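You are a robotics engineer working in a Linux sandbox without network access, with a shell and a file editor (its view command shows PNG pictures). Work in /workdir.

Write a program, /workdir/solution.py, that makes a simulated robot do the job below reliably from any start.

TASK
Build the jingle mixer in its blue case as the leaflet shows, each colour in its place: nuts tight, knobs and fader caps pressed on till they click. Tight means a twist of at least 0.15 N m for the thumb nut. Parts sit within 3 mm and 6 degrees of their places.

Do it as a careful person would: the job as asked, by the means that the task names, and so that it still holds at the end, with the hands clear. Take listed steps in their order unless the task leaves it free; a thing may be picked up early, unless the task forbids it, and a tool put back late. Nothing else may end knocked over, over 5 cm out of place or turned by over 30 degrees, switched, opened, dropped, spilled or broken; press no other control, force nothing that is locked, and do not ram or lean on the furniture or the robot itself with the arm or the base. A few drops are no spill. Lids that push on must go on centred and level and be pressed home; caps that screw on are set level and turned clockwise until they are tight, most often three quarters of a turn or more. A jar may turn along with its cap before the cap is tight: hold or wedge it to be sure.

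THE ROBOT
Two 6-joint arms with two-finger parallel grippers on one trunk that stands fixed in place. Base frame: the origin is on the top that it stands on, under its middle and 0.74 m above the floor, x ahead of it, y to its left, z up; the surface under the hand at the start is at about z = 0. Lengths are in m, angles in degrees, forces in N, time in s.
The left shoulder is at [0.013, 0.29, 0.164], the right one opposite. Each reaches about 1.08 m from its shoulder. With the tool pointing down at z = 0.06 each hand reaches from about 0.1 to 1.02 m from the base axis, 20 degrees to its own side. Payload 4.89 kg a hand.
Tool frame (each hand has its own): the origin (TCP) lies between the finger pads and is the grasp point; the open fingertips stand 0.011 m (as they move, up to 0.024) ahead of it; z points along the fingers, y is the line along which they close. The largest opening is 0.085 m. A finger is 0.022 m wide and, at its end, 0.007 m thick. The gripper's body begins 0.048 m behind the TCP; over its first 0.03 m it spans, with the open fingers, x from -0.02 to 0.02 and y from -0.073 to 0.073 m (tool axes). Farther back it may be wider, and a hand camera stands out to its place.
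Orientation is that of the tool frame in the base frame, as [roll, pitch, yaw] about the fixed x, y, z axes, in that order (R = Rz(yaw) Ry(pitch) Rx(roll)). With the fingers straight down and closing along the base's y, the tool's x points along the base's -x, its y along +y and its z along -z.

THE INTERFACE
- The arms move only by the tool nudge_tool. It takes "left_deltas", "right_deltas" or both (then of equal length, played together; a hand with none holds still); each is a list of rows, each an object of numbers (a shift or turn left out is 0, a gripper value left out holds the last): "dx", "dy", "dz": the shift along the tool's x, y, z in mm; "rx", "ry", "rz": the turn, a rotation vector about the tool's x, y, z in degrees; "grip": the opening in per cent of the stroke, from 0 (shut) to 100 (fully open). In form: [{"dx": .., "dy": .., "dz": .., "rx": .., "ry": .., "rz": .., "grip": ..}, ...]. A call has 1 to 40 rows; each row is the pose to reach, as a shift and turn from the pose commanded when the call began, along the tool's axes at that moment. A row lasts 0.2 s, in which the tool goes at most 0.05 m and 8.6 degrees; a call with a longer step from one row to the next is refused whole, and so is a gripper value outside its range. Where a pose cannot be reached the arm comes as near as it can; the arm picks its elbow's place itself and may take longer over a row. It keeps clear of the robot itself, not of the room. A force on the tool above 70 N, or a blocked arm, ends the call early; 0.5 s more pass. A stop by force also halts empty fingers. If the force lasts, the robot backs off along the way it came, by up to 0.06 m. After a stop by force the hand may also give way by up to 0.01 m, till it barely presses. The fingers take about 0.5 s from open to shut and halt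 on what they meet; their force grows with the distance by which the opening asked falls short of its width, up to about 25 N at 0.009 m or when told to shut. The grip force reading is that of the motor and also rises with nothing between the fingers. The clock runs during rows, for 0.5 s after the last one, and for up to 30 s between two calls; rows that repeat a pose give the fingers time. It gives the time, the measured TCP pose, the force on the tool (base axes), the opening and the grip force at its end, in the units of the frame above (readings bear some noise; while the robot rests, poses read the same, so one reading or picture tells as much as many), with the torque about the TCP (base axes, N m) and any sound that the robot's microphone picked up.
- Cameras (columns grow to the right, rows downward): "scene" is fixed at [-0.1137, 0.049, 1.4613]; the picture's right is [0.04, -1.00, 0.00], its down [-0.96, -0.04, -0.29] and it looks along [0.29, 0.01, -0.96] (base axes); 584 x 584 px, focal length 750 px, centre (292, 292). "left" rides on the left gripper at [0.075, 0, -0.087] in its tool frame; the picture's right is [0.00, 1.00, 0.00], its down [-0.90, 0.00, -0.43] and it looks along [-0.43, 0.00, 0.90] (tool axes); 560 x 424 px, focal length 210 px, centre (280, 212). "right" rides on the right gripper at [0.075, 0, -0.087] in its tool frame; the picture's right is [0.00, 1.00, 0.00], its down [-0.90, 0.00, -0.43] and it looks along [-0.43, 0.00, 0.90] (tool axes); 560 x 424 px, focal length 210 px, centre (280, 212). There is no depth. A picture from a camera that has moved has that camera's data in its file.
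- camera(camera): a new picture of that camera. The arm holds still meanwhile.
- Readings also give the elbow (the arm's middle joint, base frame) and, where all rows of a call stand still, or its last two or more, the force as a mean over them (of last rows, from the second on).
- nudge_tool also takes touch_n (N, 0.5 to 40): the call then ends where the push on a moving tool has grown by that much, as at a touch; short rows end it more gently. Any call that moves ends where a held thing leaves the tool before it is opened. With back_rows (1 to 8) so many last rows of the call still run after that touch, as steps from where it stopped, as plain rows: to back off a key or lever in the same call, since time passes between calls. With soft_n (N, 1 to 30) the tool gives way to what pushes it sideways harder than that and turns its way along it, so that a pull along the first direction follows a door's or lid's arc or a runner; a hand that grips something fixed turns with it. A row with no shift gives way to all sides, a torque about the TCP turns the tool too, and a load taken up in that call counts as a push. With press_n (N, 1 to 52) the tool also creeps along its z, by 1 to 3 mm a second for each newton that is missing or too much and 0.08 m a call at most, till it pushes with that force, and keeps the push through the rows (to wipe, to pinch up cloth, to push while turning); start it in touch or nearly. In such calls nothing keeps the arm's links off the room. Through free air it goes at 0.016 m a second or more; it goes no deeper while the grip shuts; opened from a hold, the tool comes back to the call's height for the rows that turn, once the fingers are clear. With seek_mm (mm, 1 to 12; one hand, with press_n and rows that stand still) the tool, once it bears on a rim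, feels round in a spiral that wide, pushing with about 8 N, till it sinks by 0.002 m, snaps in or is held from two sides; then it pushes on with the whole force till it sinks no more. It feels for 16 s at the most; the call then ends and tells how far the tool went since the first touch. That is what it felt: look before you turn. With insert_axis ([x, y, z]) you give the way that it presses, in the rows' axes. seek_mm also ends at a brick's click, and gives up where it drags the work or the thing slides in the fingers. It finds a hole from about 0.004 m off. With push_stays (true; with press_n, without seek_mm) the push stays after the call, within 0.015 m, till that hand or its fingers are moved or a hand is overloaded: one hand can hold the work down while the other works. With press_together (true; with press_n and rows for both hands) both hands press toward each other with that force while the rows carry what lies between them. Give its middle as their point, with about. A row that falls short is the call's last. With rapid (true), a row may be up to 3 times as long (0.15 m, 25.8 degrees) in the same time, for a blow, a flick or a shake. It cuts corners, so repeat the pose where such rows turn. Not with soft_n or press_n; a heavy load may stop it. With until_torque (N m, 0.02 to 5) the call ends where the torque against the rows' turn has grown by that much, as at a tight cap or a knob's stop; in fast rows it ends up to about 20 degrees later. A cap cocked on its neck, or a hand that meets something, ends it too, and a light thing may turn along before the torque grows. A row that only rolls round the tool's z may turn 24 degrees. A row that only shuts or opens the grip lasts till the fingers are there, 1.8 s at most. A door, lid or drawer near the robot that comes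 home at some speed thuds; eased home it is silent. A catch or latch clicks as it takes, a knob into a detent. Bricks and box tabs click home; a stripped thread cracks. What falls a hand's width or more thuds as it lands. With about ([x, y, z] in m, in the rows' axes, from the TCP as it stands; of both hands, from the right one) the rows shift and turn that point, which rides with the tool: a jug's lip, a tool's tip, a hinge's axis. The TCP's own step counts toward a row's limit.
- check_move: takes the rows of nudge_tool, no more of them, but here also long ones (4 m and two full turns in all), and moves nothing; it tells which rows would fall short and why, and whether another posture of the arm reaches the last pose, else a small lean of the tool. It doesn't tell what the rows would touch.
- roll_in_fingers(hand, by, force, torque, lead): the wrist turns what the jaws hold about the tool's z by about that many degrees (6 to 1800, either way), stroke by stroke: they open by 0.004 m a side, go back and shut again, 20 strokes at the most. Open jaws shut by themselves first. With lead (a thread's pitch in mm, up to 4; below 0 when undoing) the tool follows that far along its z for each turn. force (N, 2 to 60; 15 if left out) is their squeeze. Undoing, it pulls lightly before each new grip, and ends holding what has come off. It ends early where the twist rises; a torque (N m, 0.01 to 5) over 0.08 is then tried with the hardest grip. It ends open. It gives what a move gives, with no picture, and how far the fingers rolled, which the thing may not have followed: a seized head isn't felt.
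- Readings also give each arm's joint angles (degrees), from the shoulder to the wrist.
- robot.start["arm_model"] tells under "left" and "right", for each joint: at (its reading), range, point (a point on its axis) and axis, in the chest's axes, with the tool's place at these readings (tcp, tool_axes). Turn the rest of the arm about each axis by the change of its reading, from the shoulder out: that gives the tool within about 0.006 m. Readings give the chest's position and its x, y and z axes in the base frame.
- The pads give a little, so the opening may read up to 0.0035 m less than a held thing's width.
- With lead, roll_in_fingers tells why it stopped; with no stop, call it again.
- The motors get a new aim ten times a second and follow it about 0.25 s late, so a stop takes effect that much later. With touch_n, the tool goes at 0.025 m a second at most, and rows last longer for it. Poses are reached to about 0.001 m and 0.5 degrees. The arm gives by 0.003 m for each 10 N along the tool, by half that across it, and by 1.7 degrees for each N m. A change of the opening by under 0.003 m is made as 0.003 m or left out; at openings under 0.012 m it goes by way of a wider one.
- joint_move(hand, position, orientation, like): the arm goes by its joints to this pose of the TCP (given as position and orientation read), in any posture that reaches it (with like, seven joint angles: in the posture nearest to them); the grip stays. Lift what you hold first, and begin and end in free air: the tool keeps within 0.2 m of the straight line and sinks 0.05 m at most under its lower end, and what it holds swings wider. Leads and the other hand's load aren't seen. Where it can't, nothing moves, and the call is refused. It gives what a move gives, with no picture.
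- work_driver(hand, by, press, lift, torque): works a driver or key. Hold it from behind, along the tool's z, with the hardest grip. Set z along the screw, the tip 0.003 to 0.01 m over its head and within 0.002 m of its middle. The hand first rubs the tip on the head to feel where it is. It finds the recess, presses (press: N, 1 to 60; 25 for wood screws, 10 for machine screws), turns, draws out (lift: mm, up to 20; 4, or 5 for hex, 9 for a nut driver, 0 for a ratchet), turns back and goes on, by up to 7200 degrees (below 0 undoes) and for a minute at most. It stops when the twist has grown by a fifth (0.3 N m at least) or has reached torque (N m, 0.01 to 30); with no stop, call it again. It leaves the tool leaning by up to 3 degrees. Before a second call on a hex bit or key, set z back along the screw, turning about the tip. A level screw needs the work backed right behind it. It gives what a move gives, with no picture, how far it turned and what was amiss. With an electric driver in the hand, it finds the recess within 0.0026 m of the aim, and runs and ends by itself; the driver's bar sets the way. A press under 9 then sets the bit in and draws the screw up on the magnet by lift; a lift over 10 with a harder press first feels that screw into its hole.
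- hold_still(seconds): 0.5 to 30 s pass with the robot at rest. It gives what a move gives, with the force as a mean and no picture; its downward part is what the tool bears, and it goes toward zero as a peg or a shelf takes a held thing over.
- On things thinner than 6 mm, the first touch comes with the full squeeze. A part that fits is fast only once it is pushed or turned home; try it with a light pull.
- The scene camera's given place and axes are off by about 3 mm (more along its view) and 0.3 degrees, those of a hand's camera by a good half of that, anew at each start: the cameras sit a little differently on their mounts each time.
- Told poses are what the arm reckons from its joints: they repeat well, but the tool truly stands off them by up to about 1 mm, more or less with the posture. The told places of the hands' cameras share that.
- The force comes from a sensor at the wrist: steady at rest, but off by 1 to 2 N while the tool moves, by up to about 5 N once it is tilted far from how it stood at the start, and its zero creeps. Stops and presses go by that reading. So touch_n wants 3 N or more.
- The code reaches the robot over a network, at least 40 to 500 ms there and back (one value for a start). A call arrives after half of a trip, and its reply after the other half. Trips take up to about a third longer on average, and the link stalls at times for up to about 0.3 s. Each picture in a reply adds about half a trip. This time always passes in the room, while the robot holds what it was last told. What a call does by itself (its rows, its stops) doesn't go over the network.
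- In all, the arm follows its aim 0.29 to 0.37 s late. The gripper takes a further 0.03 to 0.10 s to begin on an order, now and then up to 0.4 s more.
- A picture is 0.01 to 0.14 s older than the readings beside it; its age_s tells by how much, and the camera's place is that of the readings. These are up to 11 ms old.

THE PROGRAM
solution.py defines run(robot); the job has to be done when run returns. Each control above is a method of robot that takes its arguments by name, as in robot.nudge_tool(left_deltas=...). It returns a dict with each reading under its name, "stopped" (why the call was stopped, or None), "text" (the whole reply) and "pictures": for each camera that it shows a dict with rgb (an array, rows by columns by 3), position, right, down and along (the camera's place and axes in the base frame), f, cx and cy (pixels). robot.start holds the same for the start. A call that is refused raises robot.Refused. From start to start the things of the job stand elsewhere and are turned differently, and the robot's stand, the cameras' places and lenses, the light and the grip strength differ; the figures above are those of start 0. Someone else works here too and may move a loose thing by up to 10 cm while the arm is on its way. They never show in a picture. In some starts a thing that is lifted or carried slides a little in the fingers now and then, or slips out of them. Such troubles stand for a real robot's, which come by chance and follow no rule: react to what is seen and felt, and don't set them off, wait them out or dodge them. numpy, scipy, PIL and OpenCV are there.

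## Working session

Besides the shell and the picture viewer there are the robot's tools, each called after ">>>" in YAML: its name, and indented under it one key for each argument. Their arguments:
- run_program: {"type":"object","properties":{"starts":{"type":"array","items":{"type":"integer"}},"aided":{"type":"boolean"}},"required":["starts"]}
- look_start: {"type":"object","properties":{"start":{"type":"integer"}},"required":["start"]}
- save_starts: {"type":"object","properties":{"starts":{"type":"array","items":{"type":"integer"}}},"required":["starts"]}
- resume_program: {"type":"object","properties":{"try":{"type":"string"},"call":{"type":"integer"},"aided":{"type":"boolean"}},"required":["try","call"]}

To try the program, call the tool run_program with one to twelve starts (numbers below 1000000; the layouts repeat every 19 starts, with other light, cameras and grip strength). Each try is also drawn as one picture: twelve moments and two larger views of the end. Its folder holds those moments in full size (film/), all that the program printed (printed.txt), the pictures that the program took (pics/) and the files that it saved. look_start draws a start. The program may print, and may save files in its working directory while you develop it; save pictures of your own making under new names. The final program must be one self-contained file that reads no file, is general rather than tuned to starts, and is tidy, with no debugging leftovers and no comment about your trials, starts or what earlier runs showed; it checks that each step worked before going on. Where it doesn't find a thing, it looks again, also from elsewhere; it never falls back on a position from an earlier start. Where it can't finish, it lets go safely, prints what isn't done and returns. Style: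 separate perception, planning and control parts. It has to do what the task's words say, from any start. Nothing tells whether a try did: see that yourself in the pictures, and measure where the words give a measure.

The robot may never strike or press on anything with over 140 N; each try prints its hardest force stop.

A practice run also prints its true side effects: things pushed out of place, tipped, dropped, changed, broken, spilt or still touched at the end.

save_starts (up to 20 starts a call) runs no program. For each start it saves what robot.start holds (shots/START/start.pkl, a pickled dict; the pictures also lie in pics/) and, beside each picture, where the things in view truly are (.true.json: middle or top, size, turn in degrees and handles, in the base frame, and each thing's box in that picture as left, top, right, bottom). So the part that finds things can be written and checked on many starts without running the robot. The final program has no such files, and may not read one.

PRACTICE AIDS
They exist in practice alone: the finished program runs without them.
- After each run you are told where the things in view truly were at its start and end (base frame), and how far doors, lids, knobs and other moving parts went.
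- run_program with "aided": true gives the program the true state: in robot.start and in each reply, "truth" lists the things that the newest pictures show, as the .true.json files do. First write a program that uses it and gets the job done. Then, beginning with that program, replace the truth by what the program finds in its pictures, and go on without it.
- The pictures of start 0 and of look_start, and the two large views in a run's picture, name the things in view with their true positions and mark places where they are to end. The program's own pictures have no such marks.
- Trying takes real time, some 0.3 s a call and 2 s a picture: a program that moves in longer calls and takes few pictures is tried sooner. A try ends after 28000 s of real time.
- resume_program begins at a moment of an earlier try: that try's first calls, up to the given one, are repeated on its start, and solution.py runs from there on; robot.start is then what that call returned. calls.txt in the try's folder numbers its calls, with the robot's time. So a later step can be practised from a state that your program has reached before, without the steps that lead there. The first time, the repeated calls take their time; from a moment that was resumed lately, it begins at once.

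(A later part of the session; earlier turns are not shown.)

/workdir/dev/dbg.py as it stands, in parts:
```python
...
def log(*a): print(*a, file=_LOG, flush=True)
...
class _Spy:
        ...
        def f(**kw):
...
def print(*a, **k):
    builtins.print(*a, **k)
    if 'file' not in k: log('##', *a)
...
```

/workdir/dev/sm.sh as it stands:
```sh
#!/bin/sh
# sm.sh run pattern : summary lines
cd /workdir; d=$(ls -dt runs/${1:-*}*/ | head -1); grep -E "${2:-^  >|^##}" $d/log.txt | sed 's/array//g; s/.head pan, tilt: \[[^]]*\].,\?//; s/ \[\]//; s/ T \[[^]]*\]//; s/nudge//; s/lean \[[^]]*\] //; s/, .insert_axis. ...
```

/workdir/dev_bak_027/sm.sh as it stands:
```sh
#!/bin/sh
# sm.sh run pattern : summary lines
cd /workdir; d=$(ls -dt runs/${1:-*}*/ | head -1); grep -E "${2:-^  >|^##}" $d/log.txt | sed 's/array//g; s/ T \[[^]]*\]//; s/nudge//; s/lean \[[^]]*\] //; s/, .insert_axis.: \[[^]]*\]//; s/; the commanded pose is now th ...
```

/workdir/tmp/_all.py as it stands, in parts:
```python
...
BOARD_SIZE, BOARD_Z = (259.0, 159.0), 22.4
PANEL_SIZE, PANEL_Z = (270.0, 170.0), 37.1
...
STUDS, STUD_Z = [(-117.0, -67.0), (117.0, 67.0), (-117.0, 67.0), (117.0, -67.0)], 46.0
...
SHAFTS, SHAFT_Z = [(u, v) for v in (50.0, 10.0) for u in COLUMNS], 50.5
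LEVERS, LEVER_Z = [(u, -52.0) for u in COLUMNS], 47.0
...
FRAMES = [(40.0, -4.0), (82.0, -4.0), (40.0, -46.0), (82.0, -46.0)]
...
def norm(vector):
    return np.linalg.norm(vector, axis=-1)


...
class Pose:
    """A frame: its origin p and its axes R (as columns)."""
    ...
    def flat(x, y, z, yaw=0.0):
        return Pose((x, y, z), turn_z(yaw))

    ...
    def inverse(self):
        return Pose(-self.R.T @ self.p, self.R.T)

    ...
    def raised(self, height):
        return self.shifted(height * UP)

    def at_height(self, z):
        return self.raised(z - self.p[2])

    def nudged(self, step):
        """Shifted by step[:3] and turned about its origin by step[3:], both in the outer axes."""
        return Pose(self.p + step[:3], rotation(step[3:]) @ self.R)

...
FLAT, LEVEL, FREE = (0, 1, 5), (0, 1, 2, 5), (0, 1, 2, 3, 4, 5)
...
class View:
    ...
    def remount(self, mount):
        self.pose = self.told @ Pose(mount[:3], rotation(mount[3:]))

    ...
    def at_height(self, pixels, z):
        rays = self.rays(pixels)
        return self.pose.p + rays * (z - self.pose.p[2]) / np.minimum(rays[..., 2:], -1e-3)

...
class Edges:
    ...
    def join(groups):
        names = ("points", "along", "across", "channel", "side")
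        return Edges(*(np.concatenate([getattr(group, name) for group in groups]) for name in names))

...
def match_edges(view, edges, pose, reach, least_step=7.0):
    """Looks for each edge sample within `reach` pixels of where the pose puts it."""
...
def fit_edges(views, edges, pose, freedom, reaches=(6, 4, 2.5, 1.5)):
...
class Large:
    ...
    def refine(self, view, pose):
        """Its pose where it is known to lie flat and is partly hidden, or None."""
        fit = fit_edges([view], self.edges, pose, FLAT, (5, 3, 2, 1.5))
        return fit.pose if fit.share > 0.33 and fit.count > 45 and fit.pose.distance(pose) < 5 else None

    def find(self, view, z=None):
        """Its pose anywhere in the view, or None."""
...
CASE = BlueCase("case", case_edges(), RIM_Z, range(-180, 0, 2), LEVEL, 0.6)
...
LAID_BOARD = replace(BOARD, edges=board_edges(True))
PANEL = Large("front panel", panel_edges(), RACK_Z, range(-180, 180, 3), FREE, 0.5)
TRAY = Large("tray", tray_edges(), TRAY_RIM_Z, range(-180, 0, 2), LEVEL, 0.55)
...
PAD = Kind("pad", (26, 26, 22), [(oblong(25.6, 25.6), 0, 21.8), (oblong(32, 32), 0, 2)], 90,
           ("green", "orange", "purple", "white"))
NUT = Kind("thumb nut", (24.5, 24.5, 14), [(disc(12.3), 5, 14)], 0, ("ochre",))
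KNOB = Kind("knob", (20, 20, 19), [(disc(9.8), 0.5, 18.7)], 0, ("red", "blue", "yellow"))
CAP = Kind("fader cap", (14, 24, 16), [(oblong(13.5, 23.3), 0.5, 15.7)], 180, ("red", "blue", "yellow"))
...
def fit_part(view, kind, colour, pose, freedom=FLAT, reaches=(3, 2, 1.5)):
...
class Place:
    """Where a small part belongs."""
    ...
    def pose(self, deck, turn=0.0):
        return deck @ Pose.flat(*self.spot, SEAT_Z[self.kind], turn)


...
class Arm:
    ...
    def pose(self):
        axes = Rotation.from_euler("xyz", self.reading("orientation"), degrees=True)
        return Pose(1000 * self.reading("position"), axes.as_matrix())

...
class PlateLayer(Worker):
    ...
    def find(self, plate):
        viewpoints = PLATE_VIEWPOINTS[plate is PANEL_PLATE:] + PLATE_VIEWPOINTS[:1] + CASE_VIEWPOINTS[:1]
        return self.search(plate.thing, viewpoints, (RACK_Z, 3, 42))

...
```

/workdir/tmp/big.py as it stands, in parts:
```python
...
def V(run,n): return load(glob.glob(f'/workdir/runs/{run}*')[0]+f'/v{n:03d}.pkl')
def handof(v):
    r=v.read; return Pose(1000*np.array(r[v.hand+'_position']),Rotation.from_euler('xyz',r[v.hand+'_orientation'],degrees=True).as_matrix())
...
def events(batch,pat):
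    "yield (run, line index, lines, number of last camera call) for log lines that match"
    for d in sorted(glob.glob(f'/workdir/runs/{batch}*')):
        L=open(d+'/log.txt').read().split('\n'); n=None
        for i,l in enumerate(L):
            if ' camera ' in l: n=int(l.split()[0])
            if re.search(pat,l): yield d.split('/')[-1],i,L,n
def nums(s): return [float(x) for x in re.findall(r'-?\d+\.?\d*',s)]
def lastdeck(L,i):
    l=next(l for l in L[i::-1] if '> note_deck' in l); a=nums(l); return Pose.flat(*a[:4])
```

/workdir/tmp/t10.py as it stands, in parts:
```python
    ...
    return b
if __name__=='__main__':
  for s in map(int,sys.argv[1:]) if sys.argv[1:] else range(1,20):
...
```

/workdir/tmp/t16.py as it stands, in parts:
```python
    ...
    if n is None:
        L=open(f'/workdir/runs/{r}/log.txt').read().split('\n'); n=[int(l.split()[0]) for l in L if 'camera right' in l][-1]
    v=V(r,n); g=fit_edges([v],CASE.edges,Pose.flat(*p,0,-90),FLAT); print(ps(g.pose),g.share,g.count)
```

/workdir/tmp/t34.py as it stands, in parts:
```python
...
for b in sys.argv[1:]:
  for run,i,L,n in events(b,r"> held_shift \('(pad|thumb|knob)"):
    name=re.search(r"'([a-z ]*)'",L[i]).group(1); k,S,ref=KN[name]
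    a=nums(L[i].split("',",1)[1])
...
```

View /workdir/tmp/a.png

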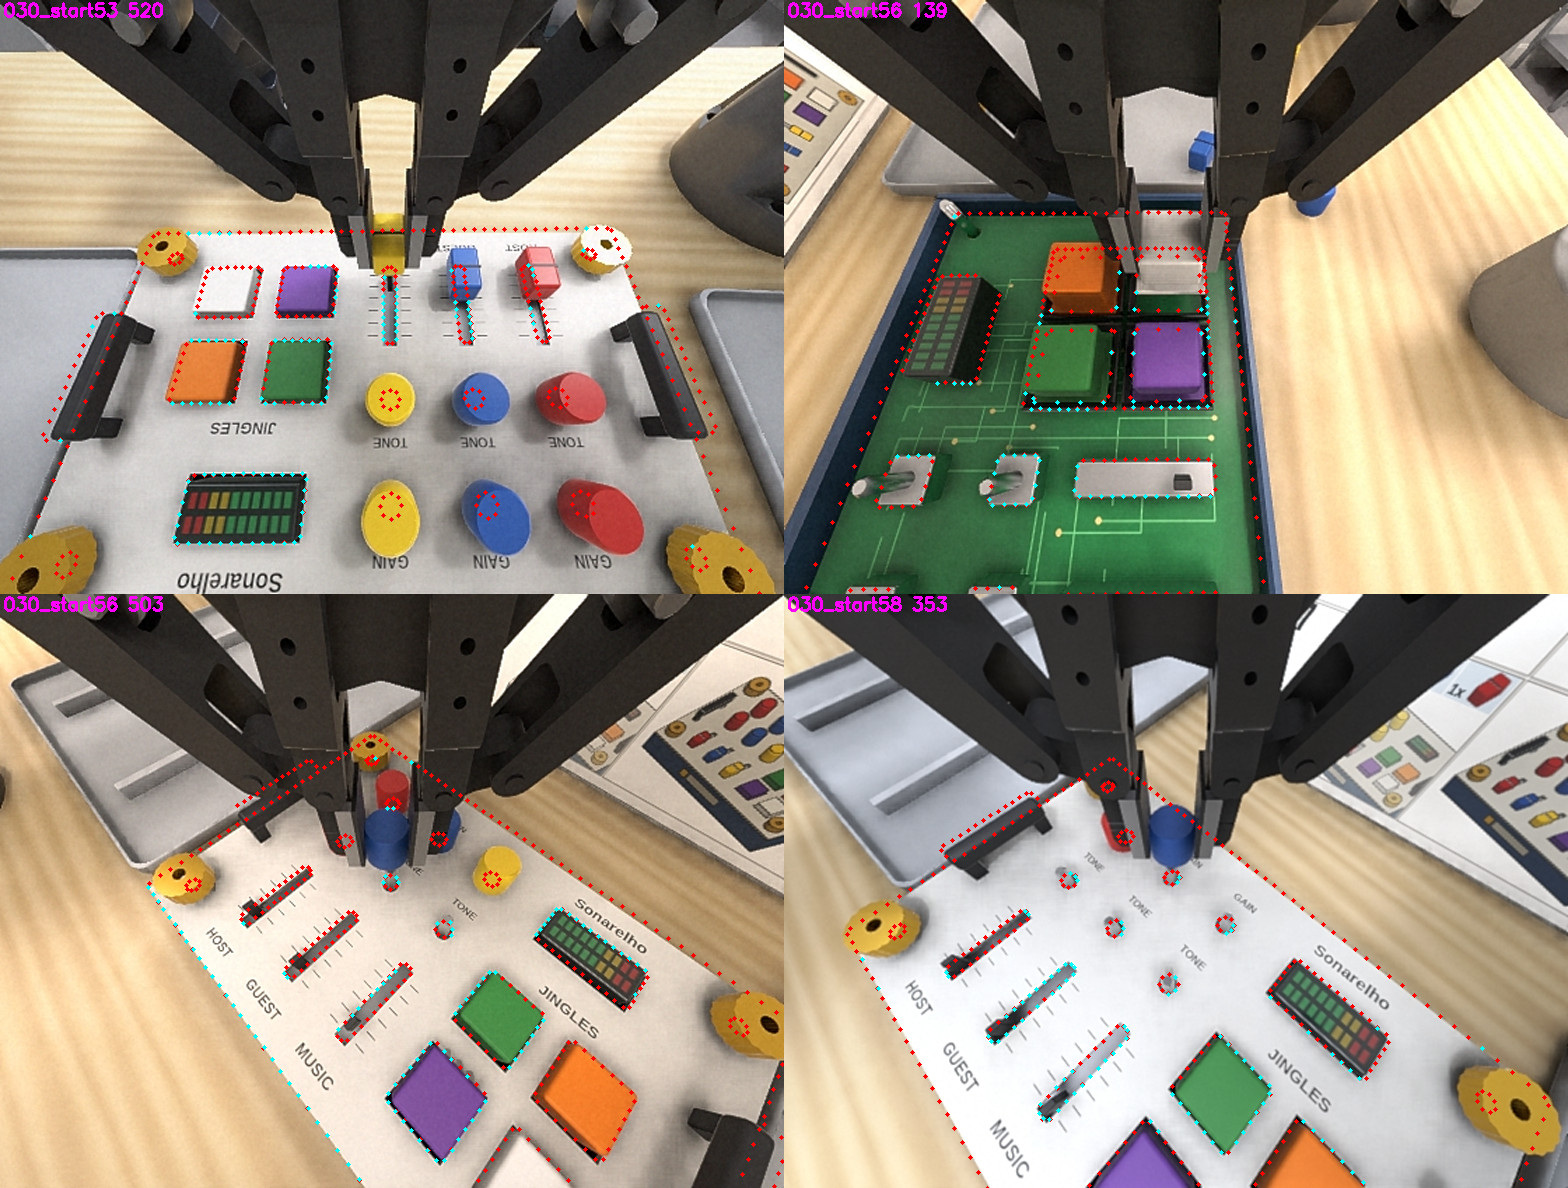

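```bash
cd /workdir/tmp; cat > t36.py <<'E'
from big import *
import sys
def cal(views,edges,pose,wz,usef=False,wt=0):
    spread = np.array([1.5, 1.5, 2.5, 0.2, 0.2, 0.2]); mount = np.zeros(6); f0=views[0].focal; df=0
    for reach in (7, 4, 2, 1.5):
        for v in views: v.remount(mount)
        matches = [match_edges(view, edges, pose, reach) for view in views]
        def errors(values):
            for view in views: view.remount(values[:6]); view.focal=f0+values[12]*usef
            P=pose.nudged(values[6:12])
            misses = np.concatenate([m.errors(P) for m in matches])
            return np.r_[misses / (1 + (4 * misses / reach) ** 2) ** 0.25, values[:6] / spread, wz*P.p[2], wt*P.R[:2,2]*57,values[12]/3]
        values = least_squares(errors, np.r_[mount, np.zeros(6),df]).x
        e=errors(values); mount, pose,df = values[:6], pose.nudged(values[6:12]),values[12]
    for v in views: v.focal=f0
    return mount,pose,df,np.sqrt((e**2).mean())
if __name__=='__main__':
  for d in sorted(glob.glob('/workdir/runs/030*')):
    run=d.split('/')[-1]; L=open(d+'/log.txt').read().split('\n')
    cams=[int(l.split()[0]) for l in L if ' camera right' in l]
    for wz,usef,wt in ((0,False,0),(0,True,0),(30,False,0),(30,True,0),(30,False,100)):
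        views=[V(run,n) for n in cams[1:6]]; v0=V(run,cams[0]); case=CASE.find(v0)
        m,P,df,e=cal(views,CASE.edges,case,wz,usef,wt)
        print(run[-2:],wz,usef,wt,m.round(2),P.p.round(1),round(P.tilt,2),round(df,2),round(e,3),round(v0.focal,1))
E
python t36.py
```

```text
51 0 False 0 [-1.14 -0.1  -3.61  0.11 -0.05  0.29] [321.  109.8  -0.6] 0.21 0.0 0.199 209.8
51 0 True 0 [-1.08 -0.06 -3.39  0.12 -0.07  0.3 ] [321.  109.8  -0.6] 0.19 -0.27 0.199 209.8
51 30 False 0 [-1.17  0.16 -4.14  0.11 -0.04  0.26] [321.  109.8  -0. ] 0.2 0.0 0.208 209.8
51 30 True 0 [-1.09  0.19 -3.78  0.12 -0.06  0.28] [321.  109.8  -0. ] 0.17 -0.41 0.206 209.8
51 30 False 100 [-1.32 -0.13 -4.16  0.04 -0.01  0.25] [321.  109.7  -0. ] 0.0 0.0 0.217 209.8
52 0 False 0 [-0.57  0.02  2.15 -0.1   0.02  0.05] [269.6  10.8  -0.8] 0.18 0.0 0.227 209.8
52 0 True 0 [-0.62 -0.02  1.93 -0.12  0.04  0.04] [269.7  10.8  -0.8] 0.18 0.26 0.226 209.8
52 30 False 0 [-0.65  0.24  1.48 -0.13  0.05  0.03] [269.7  10.8  -0. ] 0.19 0.0 0.247 209.8
52 30 True 0 [-0.67  0.23  1.37 -0.13  0.06  0.02] [269.7  10.8  -0. ] 0.2 0.13 0.247 209.8
52 30 False 100 [-0.6   0.08  1.43 -0.16  0.04 -0.01] [269.7  10.8  -0. ] 0.0 0.0 0.254 209.8
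53 0 False 0 [-1.37 -1.24 -2.32 -0.04  0.06  0.17] [220.4 109.5  -1.2] 0.1 0.0 0.175 209.8
53 0 True 0 [-1.36 -1.23 -2.28 -0.04  0.05  0.17] [220.4 109.5  -1.2] 0.09 -0.06 0.175 209.8
53 30 False 0 [-1.36 -0.74 -3.41 -0.05  0.06  0.14] [220.4 109.5  -0. ] 0.12 0.0 0.215 209.8
53 30 True 0 [-1.31 -0.74 -3.23 -0.04  0.05  0.14] [220.4 109.5  -0. ] 0.11 -0.2 0.215 209.8
53 30 False 100 [-1.44 -0.92 -3.42 -0.09  0.08  0.13] [220.4 109.5  -0. ] 0.0 0.0 0.218 209.8
54 0 False 0 [-0.36 -1.    1.72 -0.09 -0.15 -0.11] [270.2  60.2  -1.4] 0.24 0.0 0.196 209.8
54 0 True 0 [-0.5  -1.07  1.2  -0.12 -0.11 -0.14] [270.3  60.2  -1.4] 0.26 0.61 0.19 209.8
54 30 False 0 [-0.48 -0.35  0.55 -0.07 -0.11 -0.18] [270.2  60.2  -0. ] 0.19 0.0 0.231 209.8
54 30 True 0 [-0.58 -0.38  0.12 -0.09 -0.08 -0.2 ] [270.2  60.2  -0. ] 0.22 0.49 0.228 209.8
54 30 False 100 [-0.65 -0.61  0.52 -0.13 -0.07 -0.21] [270.2  60.1  -0. ] 0.0 0.0 0.234 209.8
55 0 False 0 [ 1.49 -0.24  0.14  0.   -0.03 -0.03] [320.6  60.3  -0.8] 0.17 0.0 0.182 209.8
55 0 True 0 [ 1.47 -0.25  0.1  -0.   -0.02 -0.03] [320.6  60.3  -0.8] 0.17 0.06 0.182 209.8
55 30 False 0 [ 1.4   0.17 -0.58  0.02  0.   -0.07] [320.6  60.3  -0. ] 0.17 0.0 0.197 209.8
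55 30 True 0 [ 1.4   0.17 -0.57  0.02 -0.   -0.07] [320.6  60.3  -0. ] 0.16 -0.0 0.196 209.8
55 30 False 100 [ 1.33 -0.04 -0.61 -0.03  0.02 -0.09] [320.6  60.3  -0. ] 0.0 0.0 0.203 209.8
56 0 False 0 [-1.38  0.87  3.19 -0.03 -0.15  0.2 ] [269.   59.9  -2. ] 0.21 0.0 0.213 209.8
56 0 True 0 [-1.63  0.7   2.32 -0.08 -0.09  0.17] [269.   59.9  -2.1] 0.24 1.14 0.203 209.8
56 30 False 0 [-1.41  1.81  1.46 -0.01 -0.13  0.09] [269.   59.9  -0. ] 0.17 0.0 0.274 209.8
56 30 True 0 [-1.57  1.75  0.89 -0.04 -0.1   0.08] [269.   59.9  -0. ] 0.21 0.65 0.273 209.8
56 30 False 100 [-1.5   1.63  1.45 -0.05 -0.11  0.07] [269.   59.9  -0. ] 0.0 0.0 0.277 209.8
58 0 False 0 [-1.63 -1.21  5.35  0.12  0.11 -0.01] [321.  109.2  -1.3] 0.27 0.0 0.211 209.8
58 0 True 0 [-1.59 -1.2   5.48  0.13  0.11 -0.  ] [321.  109.2  -1.3] 0.26 -0.17 0.211 209.8
58 30 False 0 [-1.77 -0.55  4.27  0.15  0.15 -0.07] [321.  109.2  -0. ] 0.23 0.0 0.246 209.8
58 30 True 0 [-1.68 -0.53  4.57  0.16  0.13 -0.05] [321.  109.2  -0. ] 0.21 -0.35 0.246 209.8
58 30 False 100 [-2.03 -0.88  4.26  0.08  0.22 -0.08] [321.  109.1  -0. ] 0.0 0.0 0.256 209.8
59 0 False 0 [ 0.1  -1.07  1.48 -0.11  0.04  0.01] [320.7 110.2  -0.5] 0.12 0.0 0.207 209.8
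59 0 True 0 [ 0.06 -1.11  1.27 -0.13  0.05  0.01] [320.7 110.2  -0.5] 0.13 0.28 0.206 209.8
59 30 False 0 [ 0.2  -0.86  1.08 -0.11  0.02  0.02] [320.8 110.2  -0. ] 0.14 0.0 0.217 209.8
59 30 True 0 [ 0.17 -0.87  0.92 -0.12  0.02  0.01] [320.8 110.2  -0. ] 0.14 0.18 0.218 209.8
59 30 False 100 [ 0.16 -1.01  1.05 -0.15  0.03 -0.02] [320.8 110.2  -0. ] 0.0 0.0 0.222 209.8
61 0 False 0 [ 1.97  1.41  2.11 -0.19  0.27  0.24] [270.6  60.5  -0.7] 0.2 0.0 0.215 209.8
61 0 True 0 [ 1.96  1.4   2.07 -0.19  0.27  0.23] [270.6  60.5  -0.7] 0.2 0.06 0.215 209.8
61 30 False 0 [ 1.97  1.72  1.47 -0.19  0.27  0.22] [270.6  60.5  -0. ] 0.19 0.0 0.218 209.8
61 30 True 0 [ 1.98  1.72  1.5  -0.19  0.27  0.22] [270.6  60.5  -0. ] 0.19 -0.03 0.218 209.8
61 30 False 100 [ 2.23  1.79  1.45 -0.17  0.2   0.2 ] [270.6  60.6  -0. ] 0.0 0.0 0.228 209.8
62 0 False 0 [ 1.27  1.66 -2.88 -0.05 -0.05 -0.17] [270.7 109.8  -0.2] 0.09 0.0 0.162 209.8
62 0 True 0 [ 1.2   1.62 -3.23 -0.07 -0.03 -0.18] [270.7 109.8  -0.2] 0.09 0.42 0.158 209.8
62 30 False 0 [ 1.29  1.72 -3.09 -0.06 -0.05 -0.17] [270.7 109.8  -0. ] 0.09 0.0 0.164 209.8
62 30 True 0 [ 1.21  1.72 -3.42 -0.07 -0.03 -0.19] [270.7 109.8  -0. ] 0.09 0.38 0.16 209.8
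62 30 False 100 [ 1.15  1.68 -3.09 -0.07 -0.02 -0.15] [270.7 109.8  -0. ] 0.0 0.0 0.169 209.8
64 0 False 0 [-0.48  1.39 -0.11  0.    0.09  0.03] [219.7 109.7  -0.8] 0.1 0.0 0.194 209.8
64 0 True 0 [-0.44  1.41  0.03  0.01  0.08  0.03] [219.7 109.7  -0.8] 0.09 -0.17 0.194 209.8
64 30 False 0 [-0.51  1.73 -0.77  0.01  0.1  -0.01] [219.7 109.7  -0. ] 0.07 0.0 0.209 209.8
64 30 True 0 [-0.44  1.74 -0.51  0.02  0.08  0.  ] [219.7 109.7  -0. ] 0.05 -0.3 0.208 209.8
64 30 False 100 [-0.58  1.62 -0.78 -0.01  0.12 -0.02] [219.7 109.7  -0. ] 0.0 0.0 0.21 209.8
66 0 False 0 [0.64 0.01 0.84 0.02 0.   0.09] [270.2  59.8  -0.7] 0.14 0.0 0.171 209.8
66 0 True 0 [ 0.56 -0.04  0.53 -0.    0.02  0.08] [270.2  59.8  -0.8] 0.15 0.42 0.17 209.8
66 30 False 0 [0.6  0.26 0.19 0.01 0.02 0.08] [270.2  59.8  -0. ] 0.14 0.0 0.184 209.8
66 30 True 0 [0.58 0.25 0.13 0.01 0.02 0.07] [270.2  59.8  -0. ] 0.14 0.07 0.184 209.8
66 30 False 100 [ 0.71  0.2   0.17 -0.   -0.01  0.05] [270.2  59.8  -0. ] 0.0 0.0 0.192 209.8
```

```bash
cd /workdir/tmp; cat > t37.py <<'E'
from t36 import *
from multiprocessing import Pool
KN={'pad':PAD,'thumb nut':NUT,'knob':KNOB}
def one(d):
    run=d.split('/')[-1]; L=open(d+'/log.txt').read().split('\n'); out=[]
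    cams=[int(l.split()[0]) for l in L if ' camera right' in l]
    for wz,wt in ((0,0),(30,0),(30,100)):
        views=[V(run,n) for n in cams[1:6]]; v0=V(run,cams[0]); case=CASE.find(v0)
        m,P,df,e=cal(views,CASE.edges,case,wz,False,wt)
        E={k:[] for k in KN}; Z=[]
        for _,i,L,n in events(run,r"> approach \('[a-z]*', '(pad|thumb|knob)"):
            c,name=re.findall(r"'([a-z ]*)'",L[i])[:2]; a=nums(L[i]); v=V(run,n); v.remount(m); H=handof(v)
            if H.tilt<175: continue
            p=fit_part(v,KN[name],c,Pose.flat(*a[:4]))
            tp=min((1000*np.array(t['centre']) for t in v.truth),key=lambda q:norm(q-p.middle))
            if norm(tp-p.middle)<6: E[name].append(((tp-p.middle)*(1,1,0)@H.R)[:2])
        for _,i,L,n in events(run,r"> held_shift"):
            v=V(run,n); v.remount(m); deck=lastdeck(L,i)
            top=PANEL if any('front panel' in l for l in L[:i]) else LAID_BOARD; z=PANEL_Z if top is PANEL else BOARD_Z
            g=fit_edges([v],top.edges,deck.raised(z),LEVEL,(5,3,2,1.5)); f=fit_edges([v],top.edges,deck.raised(z),FLAT,(5,3,2,1.5))
            Z.append((top is PANEL,g.pose.p[2]-z,f.share))
        Z=np.array(Z); s=f'{run[-2:]} {wz} {wt} '
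        for k,e in E.items():
            if e: s+=f'{k[-4:]} {np.mean(e,0).round(1)}±{np.std(e,0)[0]:.1f} '
        for b in (0,1):
            if (Z[:,0]==b).any(): s+=f' dz {Z[Z[:,0]==b,1].mean():.1f}±{Z[Z[:,0]==b,1].std():.1f} min share {Z[Z[:,0]==b,2].min():.2f}'
        out.append(s)
    return '\n'.join(out)
with Pool(4) as p: print('\n'.join(p.map(one,sorted(glob.glob('/workdir/runs/030*')))))
E
nproc; time python t37.py
```

```text
2
51 0 0 pad [0.4 0.5]±0.7  nut [-0.   0.8]±0.7 knob [-0.2  0.3]±0.3  dz -0.3±0.1 min share 0.63 dz -0.4±0.2 min share 0.49
51 30 0 pad [0.7 0.5]±0.7  nut [0.3 0.8]±0.7 knob [0.1 0.3]±0.3  dz 0.3±0.1 min share 0.65 dz 0.2±0.2 min share 0.48
51 30 100 pad [0.6 0.5]±0.7  nut [0.2 0.8]±0.7 knob [-0.   0.3]±0.3  dz 0.3±0.1 min share 0.67 dz 0.2±0.2 min share 0.48
52 0 0 pad [ 0.6 -0.1]±0.5  nut [-0.  0.]±0.2 knob [-0.5 -0.4]±0.2  dz -0.1±0.1 min share 0.65 dz -0.5±0.6 min share 0.38
52 30 0 pad [ 0.9 -0.1]±0.5  nut [0.3 0. ]±0.2 knob [-0.2 -0.4]±0.1  dz 0.6±0.2 min share 0.51 dz 0.3±0.6 min share 0.39
52 30 100 pad [ 0.8 -0.1]±0.5  nut [0.3 0. ]±0.2 knob [-0.3 -0.4]±0.1  dz 0.6±0.1 min share 0.51 dz 0.3±0.7 min share 0.39
53 0 0 pad [-0.5  0.4]±0.6  nut [-0.8  0.8]±0.3 knob [-0.8  0.5]±0.2  dz -0.9±0.1 min share 0.48 dz -1.3±0.2 min share 0.28
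53 30 0 pad [0.1 0.4]±0.6  nut [-0.2  0.7]±0.3 knob [-0.2  0.4]±0.2  dz 0.2±0.1 min share 0.65 dz -0.1±0.2 min share 0.45
53 30 100 pad [0.  0.4]±0.6  nut [-0.2  0.8]±0.3 knob [-0.3  0.5]±0.2  dz 0.2±0.1 min share 0.65 dz -0.2±0.2 min share 0.45
54 0 0 pad [-0.3 -0.3]±0.5  dz -1.0±0.1 min share 0.49
54 30 0 pad [ 0.4 -0.3]±0.5  dz 0.3±0.1 min share 0.56
54 30 100 pad [ 0.3 -0.2]±0.4  dz 0.3±0.1 min share 0.57
55 0 0 pad [ 0.2 -0. ]±0.4  nut [ 0.  -0.2]±0.4 knob [-0.3 -0.1]±0.3  dz -0.4±0.2 min share 0.62 dz -0.8±0.2 min share 0.42
55 30 0 pad [ 0.6 -0. ]±0.4  nut [ 0.5 -0.2]±0.4 knob [ 0.2 -0.1]±0.3  dz 0.4±0.2 min share 0.53 dz 0.0±0.1 min share 0.47
55 30 100 pad [0.5 0. ]±0.4  nut [ 0.4 -0.1]±0.4 knob [ 0.1 -0.1]±0.3  dz 0.4±0.2 min share 0.52 dz 0.0±0.2 min share 0.47
56 0 0 pad [-1.6 -0.7]±0.5  nut [-2.  -0.6]±0.4 knob [-2.5 -0.4]±0.3  dz -1.7±0.2 min share 0.29 dz -1.8±0.2 min share 0.30
56 30 0 pad [-0.6 -0.7]±0.5  nut [-0.9 -0.7]±0.4 knob [-1.5 -0.5]±0.3  dz 0.2±0.2 min share 0.51 dz 0.2±0.2 min share 0.61
56 30 100 pad [-0.5 -0.7]±0.5  nut [-1.  -0.6]±0.4 knob [-1.5 -0.4]±0.3  dz 0.2±0.2 min share 0.54 dz 0.1±0.2 min share 0.59
58 0 0 pad [0.5 0.2]±0.4  nut [-0.2  0.7]±0.5 knob [-0.8  0.8]±0.3  dz -0.9±0.1 min share 0.43 dz -1.2±0.2 min share 0.30
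58 30 0 pad [1.2 0.2]±0.4  nut [0.5 0.7]±0.5 knob [-0.   0.8]±0.3  dz 0.3±0.1 min share 0.60 dz 0.0±0.2 min share 0.39
58 30 100 pad [1.  0.3]±0.4  nut [0.4 0.8]±0.5 knob [-0.2  0.8]±0.3  dz 0.3±0.2 min share 0.57 dz -0.0±0.2 min share 0.40
59 0 0 pad [ 0.7 -0.2]±0.6  nut [0.4 0.3]±0.3 knob [-0.  -0.3]±0.3  dz -0.2±0.2 min share 0.64 dz -0.5±0.1 min share 0.47
59 30 0 pad [ 0.9 -0.2]±0.5  nut [0.6 0.3]±0.3 knob [ 0.2 -0.3]±0.3  dz 0.3±0.2 min share 0.58 dz -0.0±0.1 min share 0.50
59 30 100 pad [ 0.9 -0.2]±0.5  nut [0.6 0.3]±0.3 knob [ 0.1 -0.3]±0.3  dz 0.3±0.2 min share 0.59 dz -0.1±0.1 min share 0.50
61 0 0 pad [0.3 0.2]±0.5  nut [-0.1  0.7]±0.5 knob [-0.3  0.1]±0.2  dz -0.4±0.1 min share 0.65 dz -0.8±0.4 min share 0.35
61 30 0 pad [0.6 0.2]±0.4  nut [0.3 0.7]±0.5 knob [0.  0.1]±0.2  dz 0.3±0.1 min share 0.63 dz -0.1±0.4 min share 0.39
61 30 100 pad [0.7 0.2]±0.4  nut [0.3 0.7]±0.5 knob [0.1 0. ]±0.2  dz 0.3±0.1 min share 0.64 dz -0.1±0.3 min share 0.39
62 0 0 pad [0.4 0.6]±0.9  nut [0.4 0.8]±0.3 knob [0.  0.4]±0.2  dz -0.1±0.1 min share 0.64 dz -0.4±0.3 min share 0.45
62 30 0 pad [0.5 0.6]±0.8  nut [0.5 0.8]±0.3 knob [0.1 0.4]±0.2  dz 0.1±0.1 min share 0.66 dz -0.2±0.3 min share 0.45
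62 30 100 pad [0.5 0.6]±0.8  nut [0.5 0.8]±0.3 knob [0.1 0.5]±0.2  dz 0.1±0.2 min share 0.66 dz -0.2±0.3 min share 0.46
64 0 0 pad [-0.4 -0.2]±0.3  dz -0.3±0.1 min share 0.74
64 30 0 pad [-0.  -0.2]±0.3  dz 0.4±0.1 min share 0.70
64 30 100 pad [-0.1 -0.2]±0.3  dz 0.4±0.1 min share 0.70
66 0 0 pad [-0.1  0.5]±0.4  nut [-0.6  0.6]±0.2 knob [-1.   0.3]±0.1  dz -0.6±0.1 min share 0.50 dz -0.9±0.2 min share 0.31
66 30 0 pad [0.2 0.5]±0.4  nut [-0.3  0.6]±0.2 knob [-0.7  0.3]±0.1  dz 0.1±0.1 min share 0.60 dz -0.2±0.2 min share 0.44
66 30 100 pad [0.2 0.5]±0.4  nut [-0.3  0.6]±0.2 knob [-0.7  0.3]±0.1  dz 0.1±0.2 min share 0.60 dz -0.2±0.2 min share 0.44
real	0m27.446s
user	0m52.405s
sys	0m0.556s
```

```bash
cd /workdir/tmp; cat > t38.py <<'E'
from t36 import *
from multiprocessing import Pool
def one(d):
    run=d.split('/')[-1]; L=open(d+'/log.txt').read().split('\n'); out=[run]
    cams=[int(l.split()[0]) for l in L if ' camera right' in l]
    views=[V(run,n) for n in cams[1:6]]; v0=V(run,cams[0]); case=CASE.find(v0)
    m,P,df,e=cal(views,CASE.edges,case,30,False,100)
    places=[Place(k,c,s) for k,S,C in ((PAD,FRAMES,PAD.colours),(NUT,STUDS,NUT.colours*4),(KNOB,SHAFTS,KNOB.colours*2),(CAP,LEVERS,CAP.colours)) for s,c in zip(S,C)]
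    for pl,(_,i,L,n) in zip(places,events(run,r"> shows_filled \(True")):
        v=V(run,n); v.remount(m); deck=lastdeck(L,i)
        top,z=(LAID_BOARD,BOARD_Z) if pl.kind is PAD else (PANEL,PANEL_Z)
        deck=top.refine(v,deck.raised(z)).at_height(0)
        p=fit_part(v,pl.kind,pl.colour,pl.pose(deck))
        j=max(k for k in range(i) if 'held_shift' in L[k]); sk=any('seek_mm' in l for l in L[j:i])
        o=deck.inverse()(p.pose.p)[:2]-pl.spot
        out.append(('\n   ' if pl.spot in (FRAMES[0],STUDS[0],SHAFTS[0],LEVERS[0]) else '')+f"{o[0]:.1f},{o[1]:.1f}({p.quality:.2f}){'S' if sk else ''}")
    return ' '.join(out).replace('\n   ',' |')
with Pool(2) as p: print('\n'.join(p.map(one,sorted(glob.glob('/workdir/runs/030*')))))
E
python t38.py; cd ..;  dev/sm.sh 030_start54 '^  >|^##|camera' 150 | sed -n '/^5[5-9] /,/^80 /p' | head -20;  dev/sm.sh 030_start54 '^  >|^##|camera' 150 | grep -B8 -A3 'panel does not'
```

```text
030_start51  |0.7,-1.2(0.82)S 0.3,-1.3(0.77) 1.3,-0.7(0.72)S 0.5,-0.2(0.72)  |-0.5,1.1(1.00) -0.4,0.2(1.00) -0.2,0.1(1.00) -0.6,-0.0(0.96)  |-0.2,0.4(1.00) -0.2,0.4(1.00) 0.8,0.3(1.00) 0.6,1.2(1.00) -0.1,1.0(1.00) 0.2,0.4(1.00)  |0.2,1.3(1.00)S 0.1,0.4(0.94) -1.0,0.8(0.92)
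030_start52  |0.5,-1.5(0.71)S 0.1,-1.1(0.80) -1.7,-0.0(0.72)S 0.4,-0.9(0.75)S  |1.2,-0.5(0.96)S 0.2,-0.2(1.00) 0.7,-0.1(1.00)S 0.5,-0.3(1.00)  |0.2,-0.4(1.00) 0.2,-0.2(1.00) -0.0,-0.1(1.00) 1.9,-0.2(1.00)S 1.4,-0.5(1.00)S 0.6,-0.1(1.00)  |-0.2,1.4(0.97) 0.2,0.3(0.94) -0.4,1.5(0.89)
030_start53  |0.4,-1.7(0.67)S 0.4,-1.1(0.83) 1.8,0.9(0.58)S 0.3,0.2(0.85)  |-0.4,0.7(0.93) -1.0,0.4(0.93)S -0.9,0.4(1.00) -0.9,0.5(0.93)S  |0.7,0.3(1.00)S -0.0,1.0(1.00) -0.1,0.9(1.00) -0.5,1.2(1.00) -0.8,1.0(1.00) -0.6,1.1(1.00)  |-0.0,0.8(1.00)S -0.3,0.7(0.83) 0.1,1.1(0.94)
030_start54  |0.9,-1.3(0.67)S 0.7,-1.5(0.78)S -1.0,-0.2(0.52) 0.2,0.0(0.80)
030_start55  |0.9,-1.2(0.73) 0.5,-1.2(0.85) -0.7,0.3(0.58) 0.0,0.5(0.93)  |0.4,-0.3(0.93)S -0.9,0.7(1.00) -0.6,-0.6(1.00) 0.2,0.8(0.96)  |0.5,0.3(1.00) 0.1,0.3(1.00) -0.3,0.7(0.97) 0.1,0.8(1.00) -0.3,0.5(1.00) -0.4,0.9(0.97)  |-0.6,0.7(0.92) -0.6,0.4(0.89) -0.6,0.9(0.92)
030_start56  |-0.0,-1.4(0.81)S 0.7,-1.7(0.61)S 1.5,-0.9(0.56)S 0.2,0.6(1.00)S  |-0.8,1.0(0.96)S -1.0,0.8(1.00) -1.0,0.7(0.96) -0.6,1.0(0.96)S  |-0.5,0.3(1.00) -1.1,0.5(1.00) -0.9,1.1(1.00) -0.8,0.3(1.00)
030_start58  |0.6,-1.1(0.75) 0.7,-1.5(0.80)S 1.6,0.1(0.67) 0.4,0.7(0.80)  |1.1,-0.1(1.00)S 0.4,-0.2(0.96) 0.9,-0.4(1.00)S 0.6,-0.1(0.96)  |1.0,-0.9(1.00)S 1.3,-1.5(1.00)S 0.9,-1.5(1.00)S 1.3,-0.1(1.00)S 2.0,-0.9(1.00)S 1.7,-1.1(1.00)S  |0.9,-0.3(1.00)S 0.0,0.8(1.00)S 0.2,0.6(0.94)
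030_start59  |0.4,-1.5(0.81) 0.6,-0.7(0.78)S -1.1,-0.7(0.56) 0.5,-0.3(0.78)S  |0.0,-0.1(0.96) -0.8,-0.1(0.96) -0.5,-0.6(1.00) -0.7,0.3(1.00)  |0.3,0.1(1.00) 0.1,0.3(1.00) 0.1,0.4(1.00) 0.2,0.8(1.00) -0.2,0.6(1.00) 0.4,0.6(0.97)  |-0.5,0.8(1.00) -0.8,1.1(0.92) -0.6,0.5(0.92)
030_start61  |0.9,-0.9(0.80) 0.2,-1.7(0.86) 1.7,-0.4(0.70) -0.1,-0.4(0.93)  |-0.0,-0.4(0.93) -0.5,-1.1(1.00)S -0.1,-0.8(1.00) -0.4,-1.1(0.93)  |-0.5,-0.4(1.00) 0.2,-2.0(1.00)S 0.1,-0.6(0.97) 0.4,-0.0(1.00) -0.1,-0.1(1.00) -0.3,-0.2(1.00)  |-0.5,1.2(1.00) -0.1,0.0(0.94) -0.3,1.3(0.94)
030_start62  |-0.1,-0.9(0.82) -0.3,-1.5(0.88) 1.1,-0.2(0.86)S -0.6,0.1(0.95)  |-0.2,1.3(1.00) -0.2,0.6(0.96) 0.1,0.7(1.00) -0.4,0.8(0.93)  |0.5,0.5(1.00) 0.2,0.8(1.00) 0.6,0.2(1.00) 0.3,0.6(1.00) -0.1,0.2(1.00) 0.5,1.0(1.00)  |0.4,0.8(1.00) 0.7,-0.1(0.97) 0.3,0.5(0.83)
030_start64  |-0.2,-0.2(0.74)
030_start66  |-0.1,1.3(0.69)S 0.7,-2.0(0.81) -0.9,-0.5(0.69)S 1.6,-0.5(0.87)  |0.0,1.1(0.89)S 0.3,-0.7(0.96)S 0.6,0.4(0.96)S -0.4,-0.3(0.96)  |1.4,-0.7(1.00)S 1.1,-0.8(1.00)S 1.1,-0.7(0.94)S 0.3,-0.0(1.00) 1.7,-0.4(1.00)S 1.2,-0.8(0.94)S  |0.5,0.1(0.89) 0.4,-0.2(0.97) 0.3,0.9(0.92)
56 camera left
 > measure_hold ('[265.6 374.1 80.4] yaw -89.91 tilt 0.43', [('circuit board', [0.265, 0.374], -90.0, 0, [0.077, 0.108])])
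58 camera right
60 camera left
 > measure_hold ('[271.9 59. 79.5] yaw -89.95 tilt 0.11', [('circuit board', [0.271, 0.059], -90.0, 0, [0.075, 0.108])])
62 camera left
 > measure_hold ('[271.7 59.1 60.2] yaw -89.94 tilt 0.12', [('circuit board', [0.27, 0.059], -90.0, 0, [0.056, 0.088])])
66 camera left
 > measure_hold ('[270.7 59.3 23.9] yaw -89.95 tilt 0.06', [('circuit board', [0.269, 0.059], -90.0, 0, [0.02, 0.051])])
70 camera left
## Setback: the circuit board does not lie flat in its place.
72 camera left
 > search ('case', '[270.9 59.6 0.8] yaw -90.08')
73 camera right
75 camera left
77 camera left
79 camera left
81 camera left
83 camera left
85 camera left
268 camera right
270 camera left
 > measure_hold ('[271.2 58.9 81.1] yaw -89.82 tilt 0.39', [('circuit board', [0.269, 0.059], -90.0, 0, [0.02, 0.051]), ('front panel', [0.27, 0.059],
272 camera left
 > measure_hold ('[270.8 59.4 60.7] yaw -89.81 tilt 0.08', [('circuit board', [0.269, 0.059], -90.0, 0, [0.02, 0.051]), ('front panel', [0.27, 0.059],
275 camera left
 > measure_hold ('[271.1 60.7 38.3] yaw -89.85 tilt 0.09', [('circuit board', [0.269, 0.059], -90.0, 0, [0.02, 0.051]), ('front panel', [0.27, 0.061],
279 camera left
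## Setback: the front panel does not lie flat in its place.
281 camera left
283 camera left
285 camera left
```

```bash
cd /workdir; dev/sm.sh 030_start61 '.' 190 | grep -B7 -A22 'Setback: the left arm'; grep -h -B4 'held thing left' runs/029*/log.txt | grep -v '^##' | cut -c1-220 | head
```

```text
184 t356/273 l [423.9 294.4 113.7] yaw 151.9 F [0.1, 0.0, 0.4] w 27.6 0.0 
185 camera left
186 t358/274 l [423.7 295.5 71.1] yaw 151.9 F [-0.1, 0.1, 0.8] w 27.6 0.1 
187 t360/275 l {'touch_n': 4.5} [423.6 295.3 46.8] yaw 151.9 F [0.2, 0.3, 0.7] w 27.6 0.1 
188 t362/277 l {'touch_n': 4.5} [423.7 295.4 42.5] yaw 151.9 F [0.2, 0.2, 1.0] w 27.6 0.0 ['stop 6 (left hand): TOUCH']
189 t364/278 l [423.6 295.3 43.1] yaw 151.8 F [0.4, 0.3, 2.4] w 9.6 21.9 
190 t367/280 l [423.2 295.8 104. ] yaw 151.5 F [-0.1, 0.2, 0.3] w 0.0 17.8 ['stop 10 (left hand): the held thing left the tool']
## Setback: the left arm was stopped: stopped in row 10 (left hand): the held thing left the tool.
191 t368/281 l [423.2 295.7 104.1] yaw 151.5 F [0.2, 0.1, 0.3] w 12.1 0.1 
192 t370/281 l [423.6 295.7 129.7] yaw 151.5 F [0.2, 0.5, 0.0] w 12.1 0.0 
193 t375/284 l [310.4 60.9 170.1] yaw -0.0 F [0.3, 0.5, 0.5] w 84.9 0.1 
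194 camera left
 > search ('case', '[269.2 60. 0.6] yaw -89.79')
195 camera right
196 t379/287 l [540.2 420.1 279.2] yaw 0.1 F [0.7, -0.3, 0.1] w 84.9 0.1 
197 camera left
 > search ('front panel', '[493.2 387.5 19. ] yaw 61.26 tilt 0.19')
198 check every row is in reach
199 t387/292 l [420.4 291.9 113.5] yaw 151.3 F [0.4, 0.6, 0.4] w 27.9 0.0 
200 camera left
201 t389/294 l [420.1 292.1 70.8] yaw 151.2 F [0.0, 0.0, 0.6] w 27.9 0.1 
202 t391/295 l {'touch_n': 4.5} [420.1 292.2 47.6] yaw 151.2 F [0.8, 0.3, 0.6] w 27.9 0.0 
203 t393/296 l {'touch_n': 4.5} [419.9 291.9 42.4] yaw 151.3 F [0.1, -0.3, 2.9] w 27.9 0.1 
204 t395/298 l [420. 292. 42.8] yaw 151.2 F [-1.4, 0.2, 7.2] w 9.6 21.5 
205 t398/300 l [419.7 291.2 103.1] yaw 151.3 F [0.2, 0.1, -3.3] w 10.5 21.7 
206 camera left
 > measure_hold ('[491.4 386.5 70.5] yaw 61.52 tilt 4.00', [('front panel', [0.493, 0.386], 61.0, 4, [0.058, 0.102])])
207 t407/307 l [338. 471.6 105.8] yaw -0.1 F [0.3, 0.6, -2.5] w 10.9 22.0 
208 t408/308 l [338.2 471.7 105.9] yaw -0.1 F [0.4, 0.6, -2.7] w 10.9 21.3 
209 camera right
489 t918/754 r nudge  [ 159.2 -140.3   44. ] yaw 95.7 lean [ 0.2 -0.2] F [1.0, -0.4, 0.2] T [0.05, 0.16, 0.01] w 27.9 0.1 
490 t919/755 r nudge {'touch_n': 4.5} [ 159.2 -140.4   27.9] yaw 95.7 lean [ 0.2 -0.2] F [0.4, -0.5, 0.6] T [0.06, 0.08, 0.0] w 27.9 0.1 
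491 t921/755 r nudge  [ 159.2 -140.4   27.9] yaw 95.7 lean [ 0.2 -0.2] F [0.3, -0.7, 0.7] T [0.09, 0.08, -0.01] w 13.9 36.4 
492 check every row is in reach
493 t923/757 r nudge  [191.4 -69.5 114.6] yaw 120.0 lean [ 0.1 -0.5] F [0.8, -0.4, 0.3] T [0.06, 0.12, 0.01] w 0.0 28.1 ['stop 9 (right hand): the held thing left the tool; the commanded pose is now the measured one']
--
55 t83/62 l nudge  [239.2 387.4 116.7] yaw 0.0 lean [-23.3  -0. ] F [-0.3, 0.1, -6.5] T [-0.12, -0.36, -0.03] w 6.0 30.9 
56 camera left
  > measure_hold ('[227.4 382.6  72.9] yaw -90.30 tilt 28.70', [('circuit board', [0.221, 0.383], -90.0, 29, [0.03, 0.14])])
57 t86/65 l nudge  [249.9 387.2 112.3] yaw 0.5 lean [-45.5   0.9] F [-1.7, -0.2, -0.6] T [0.11, -0.11, -0.06] w 0.0 26.2 ['stop 9 (left hand): the held thing left the tool; the commanded pose is now the measured one']
```

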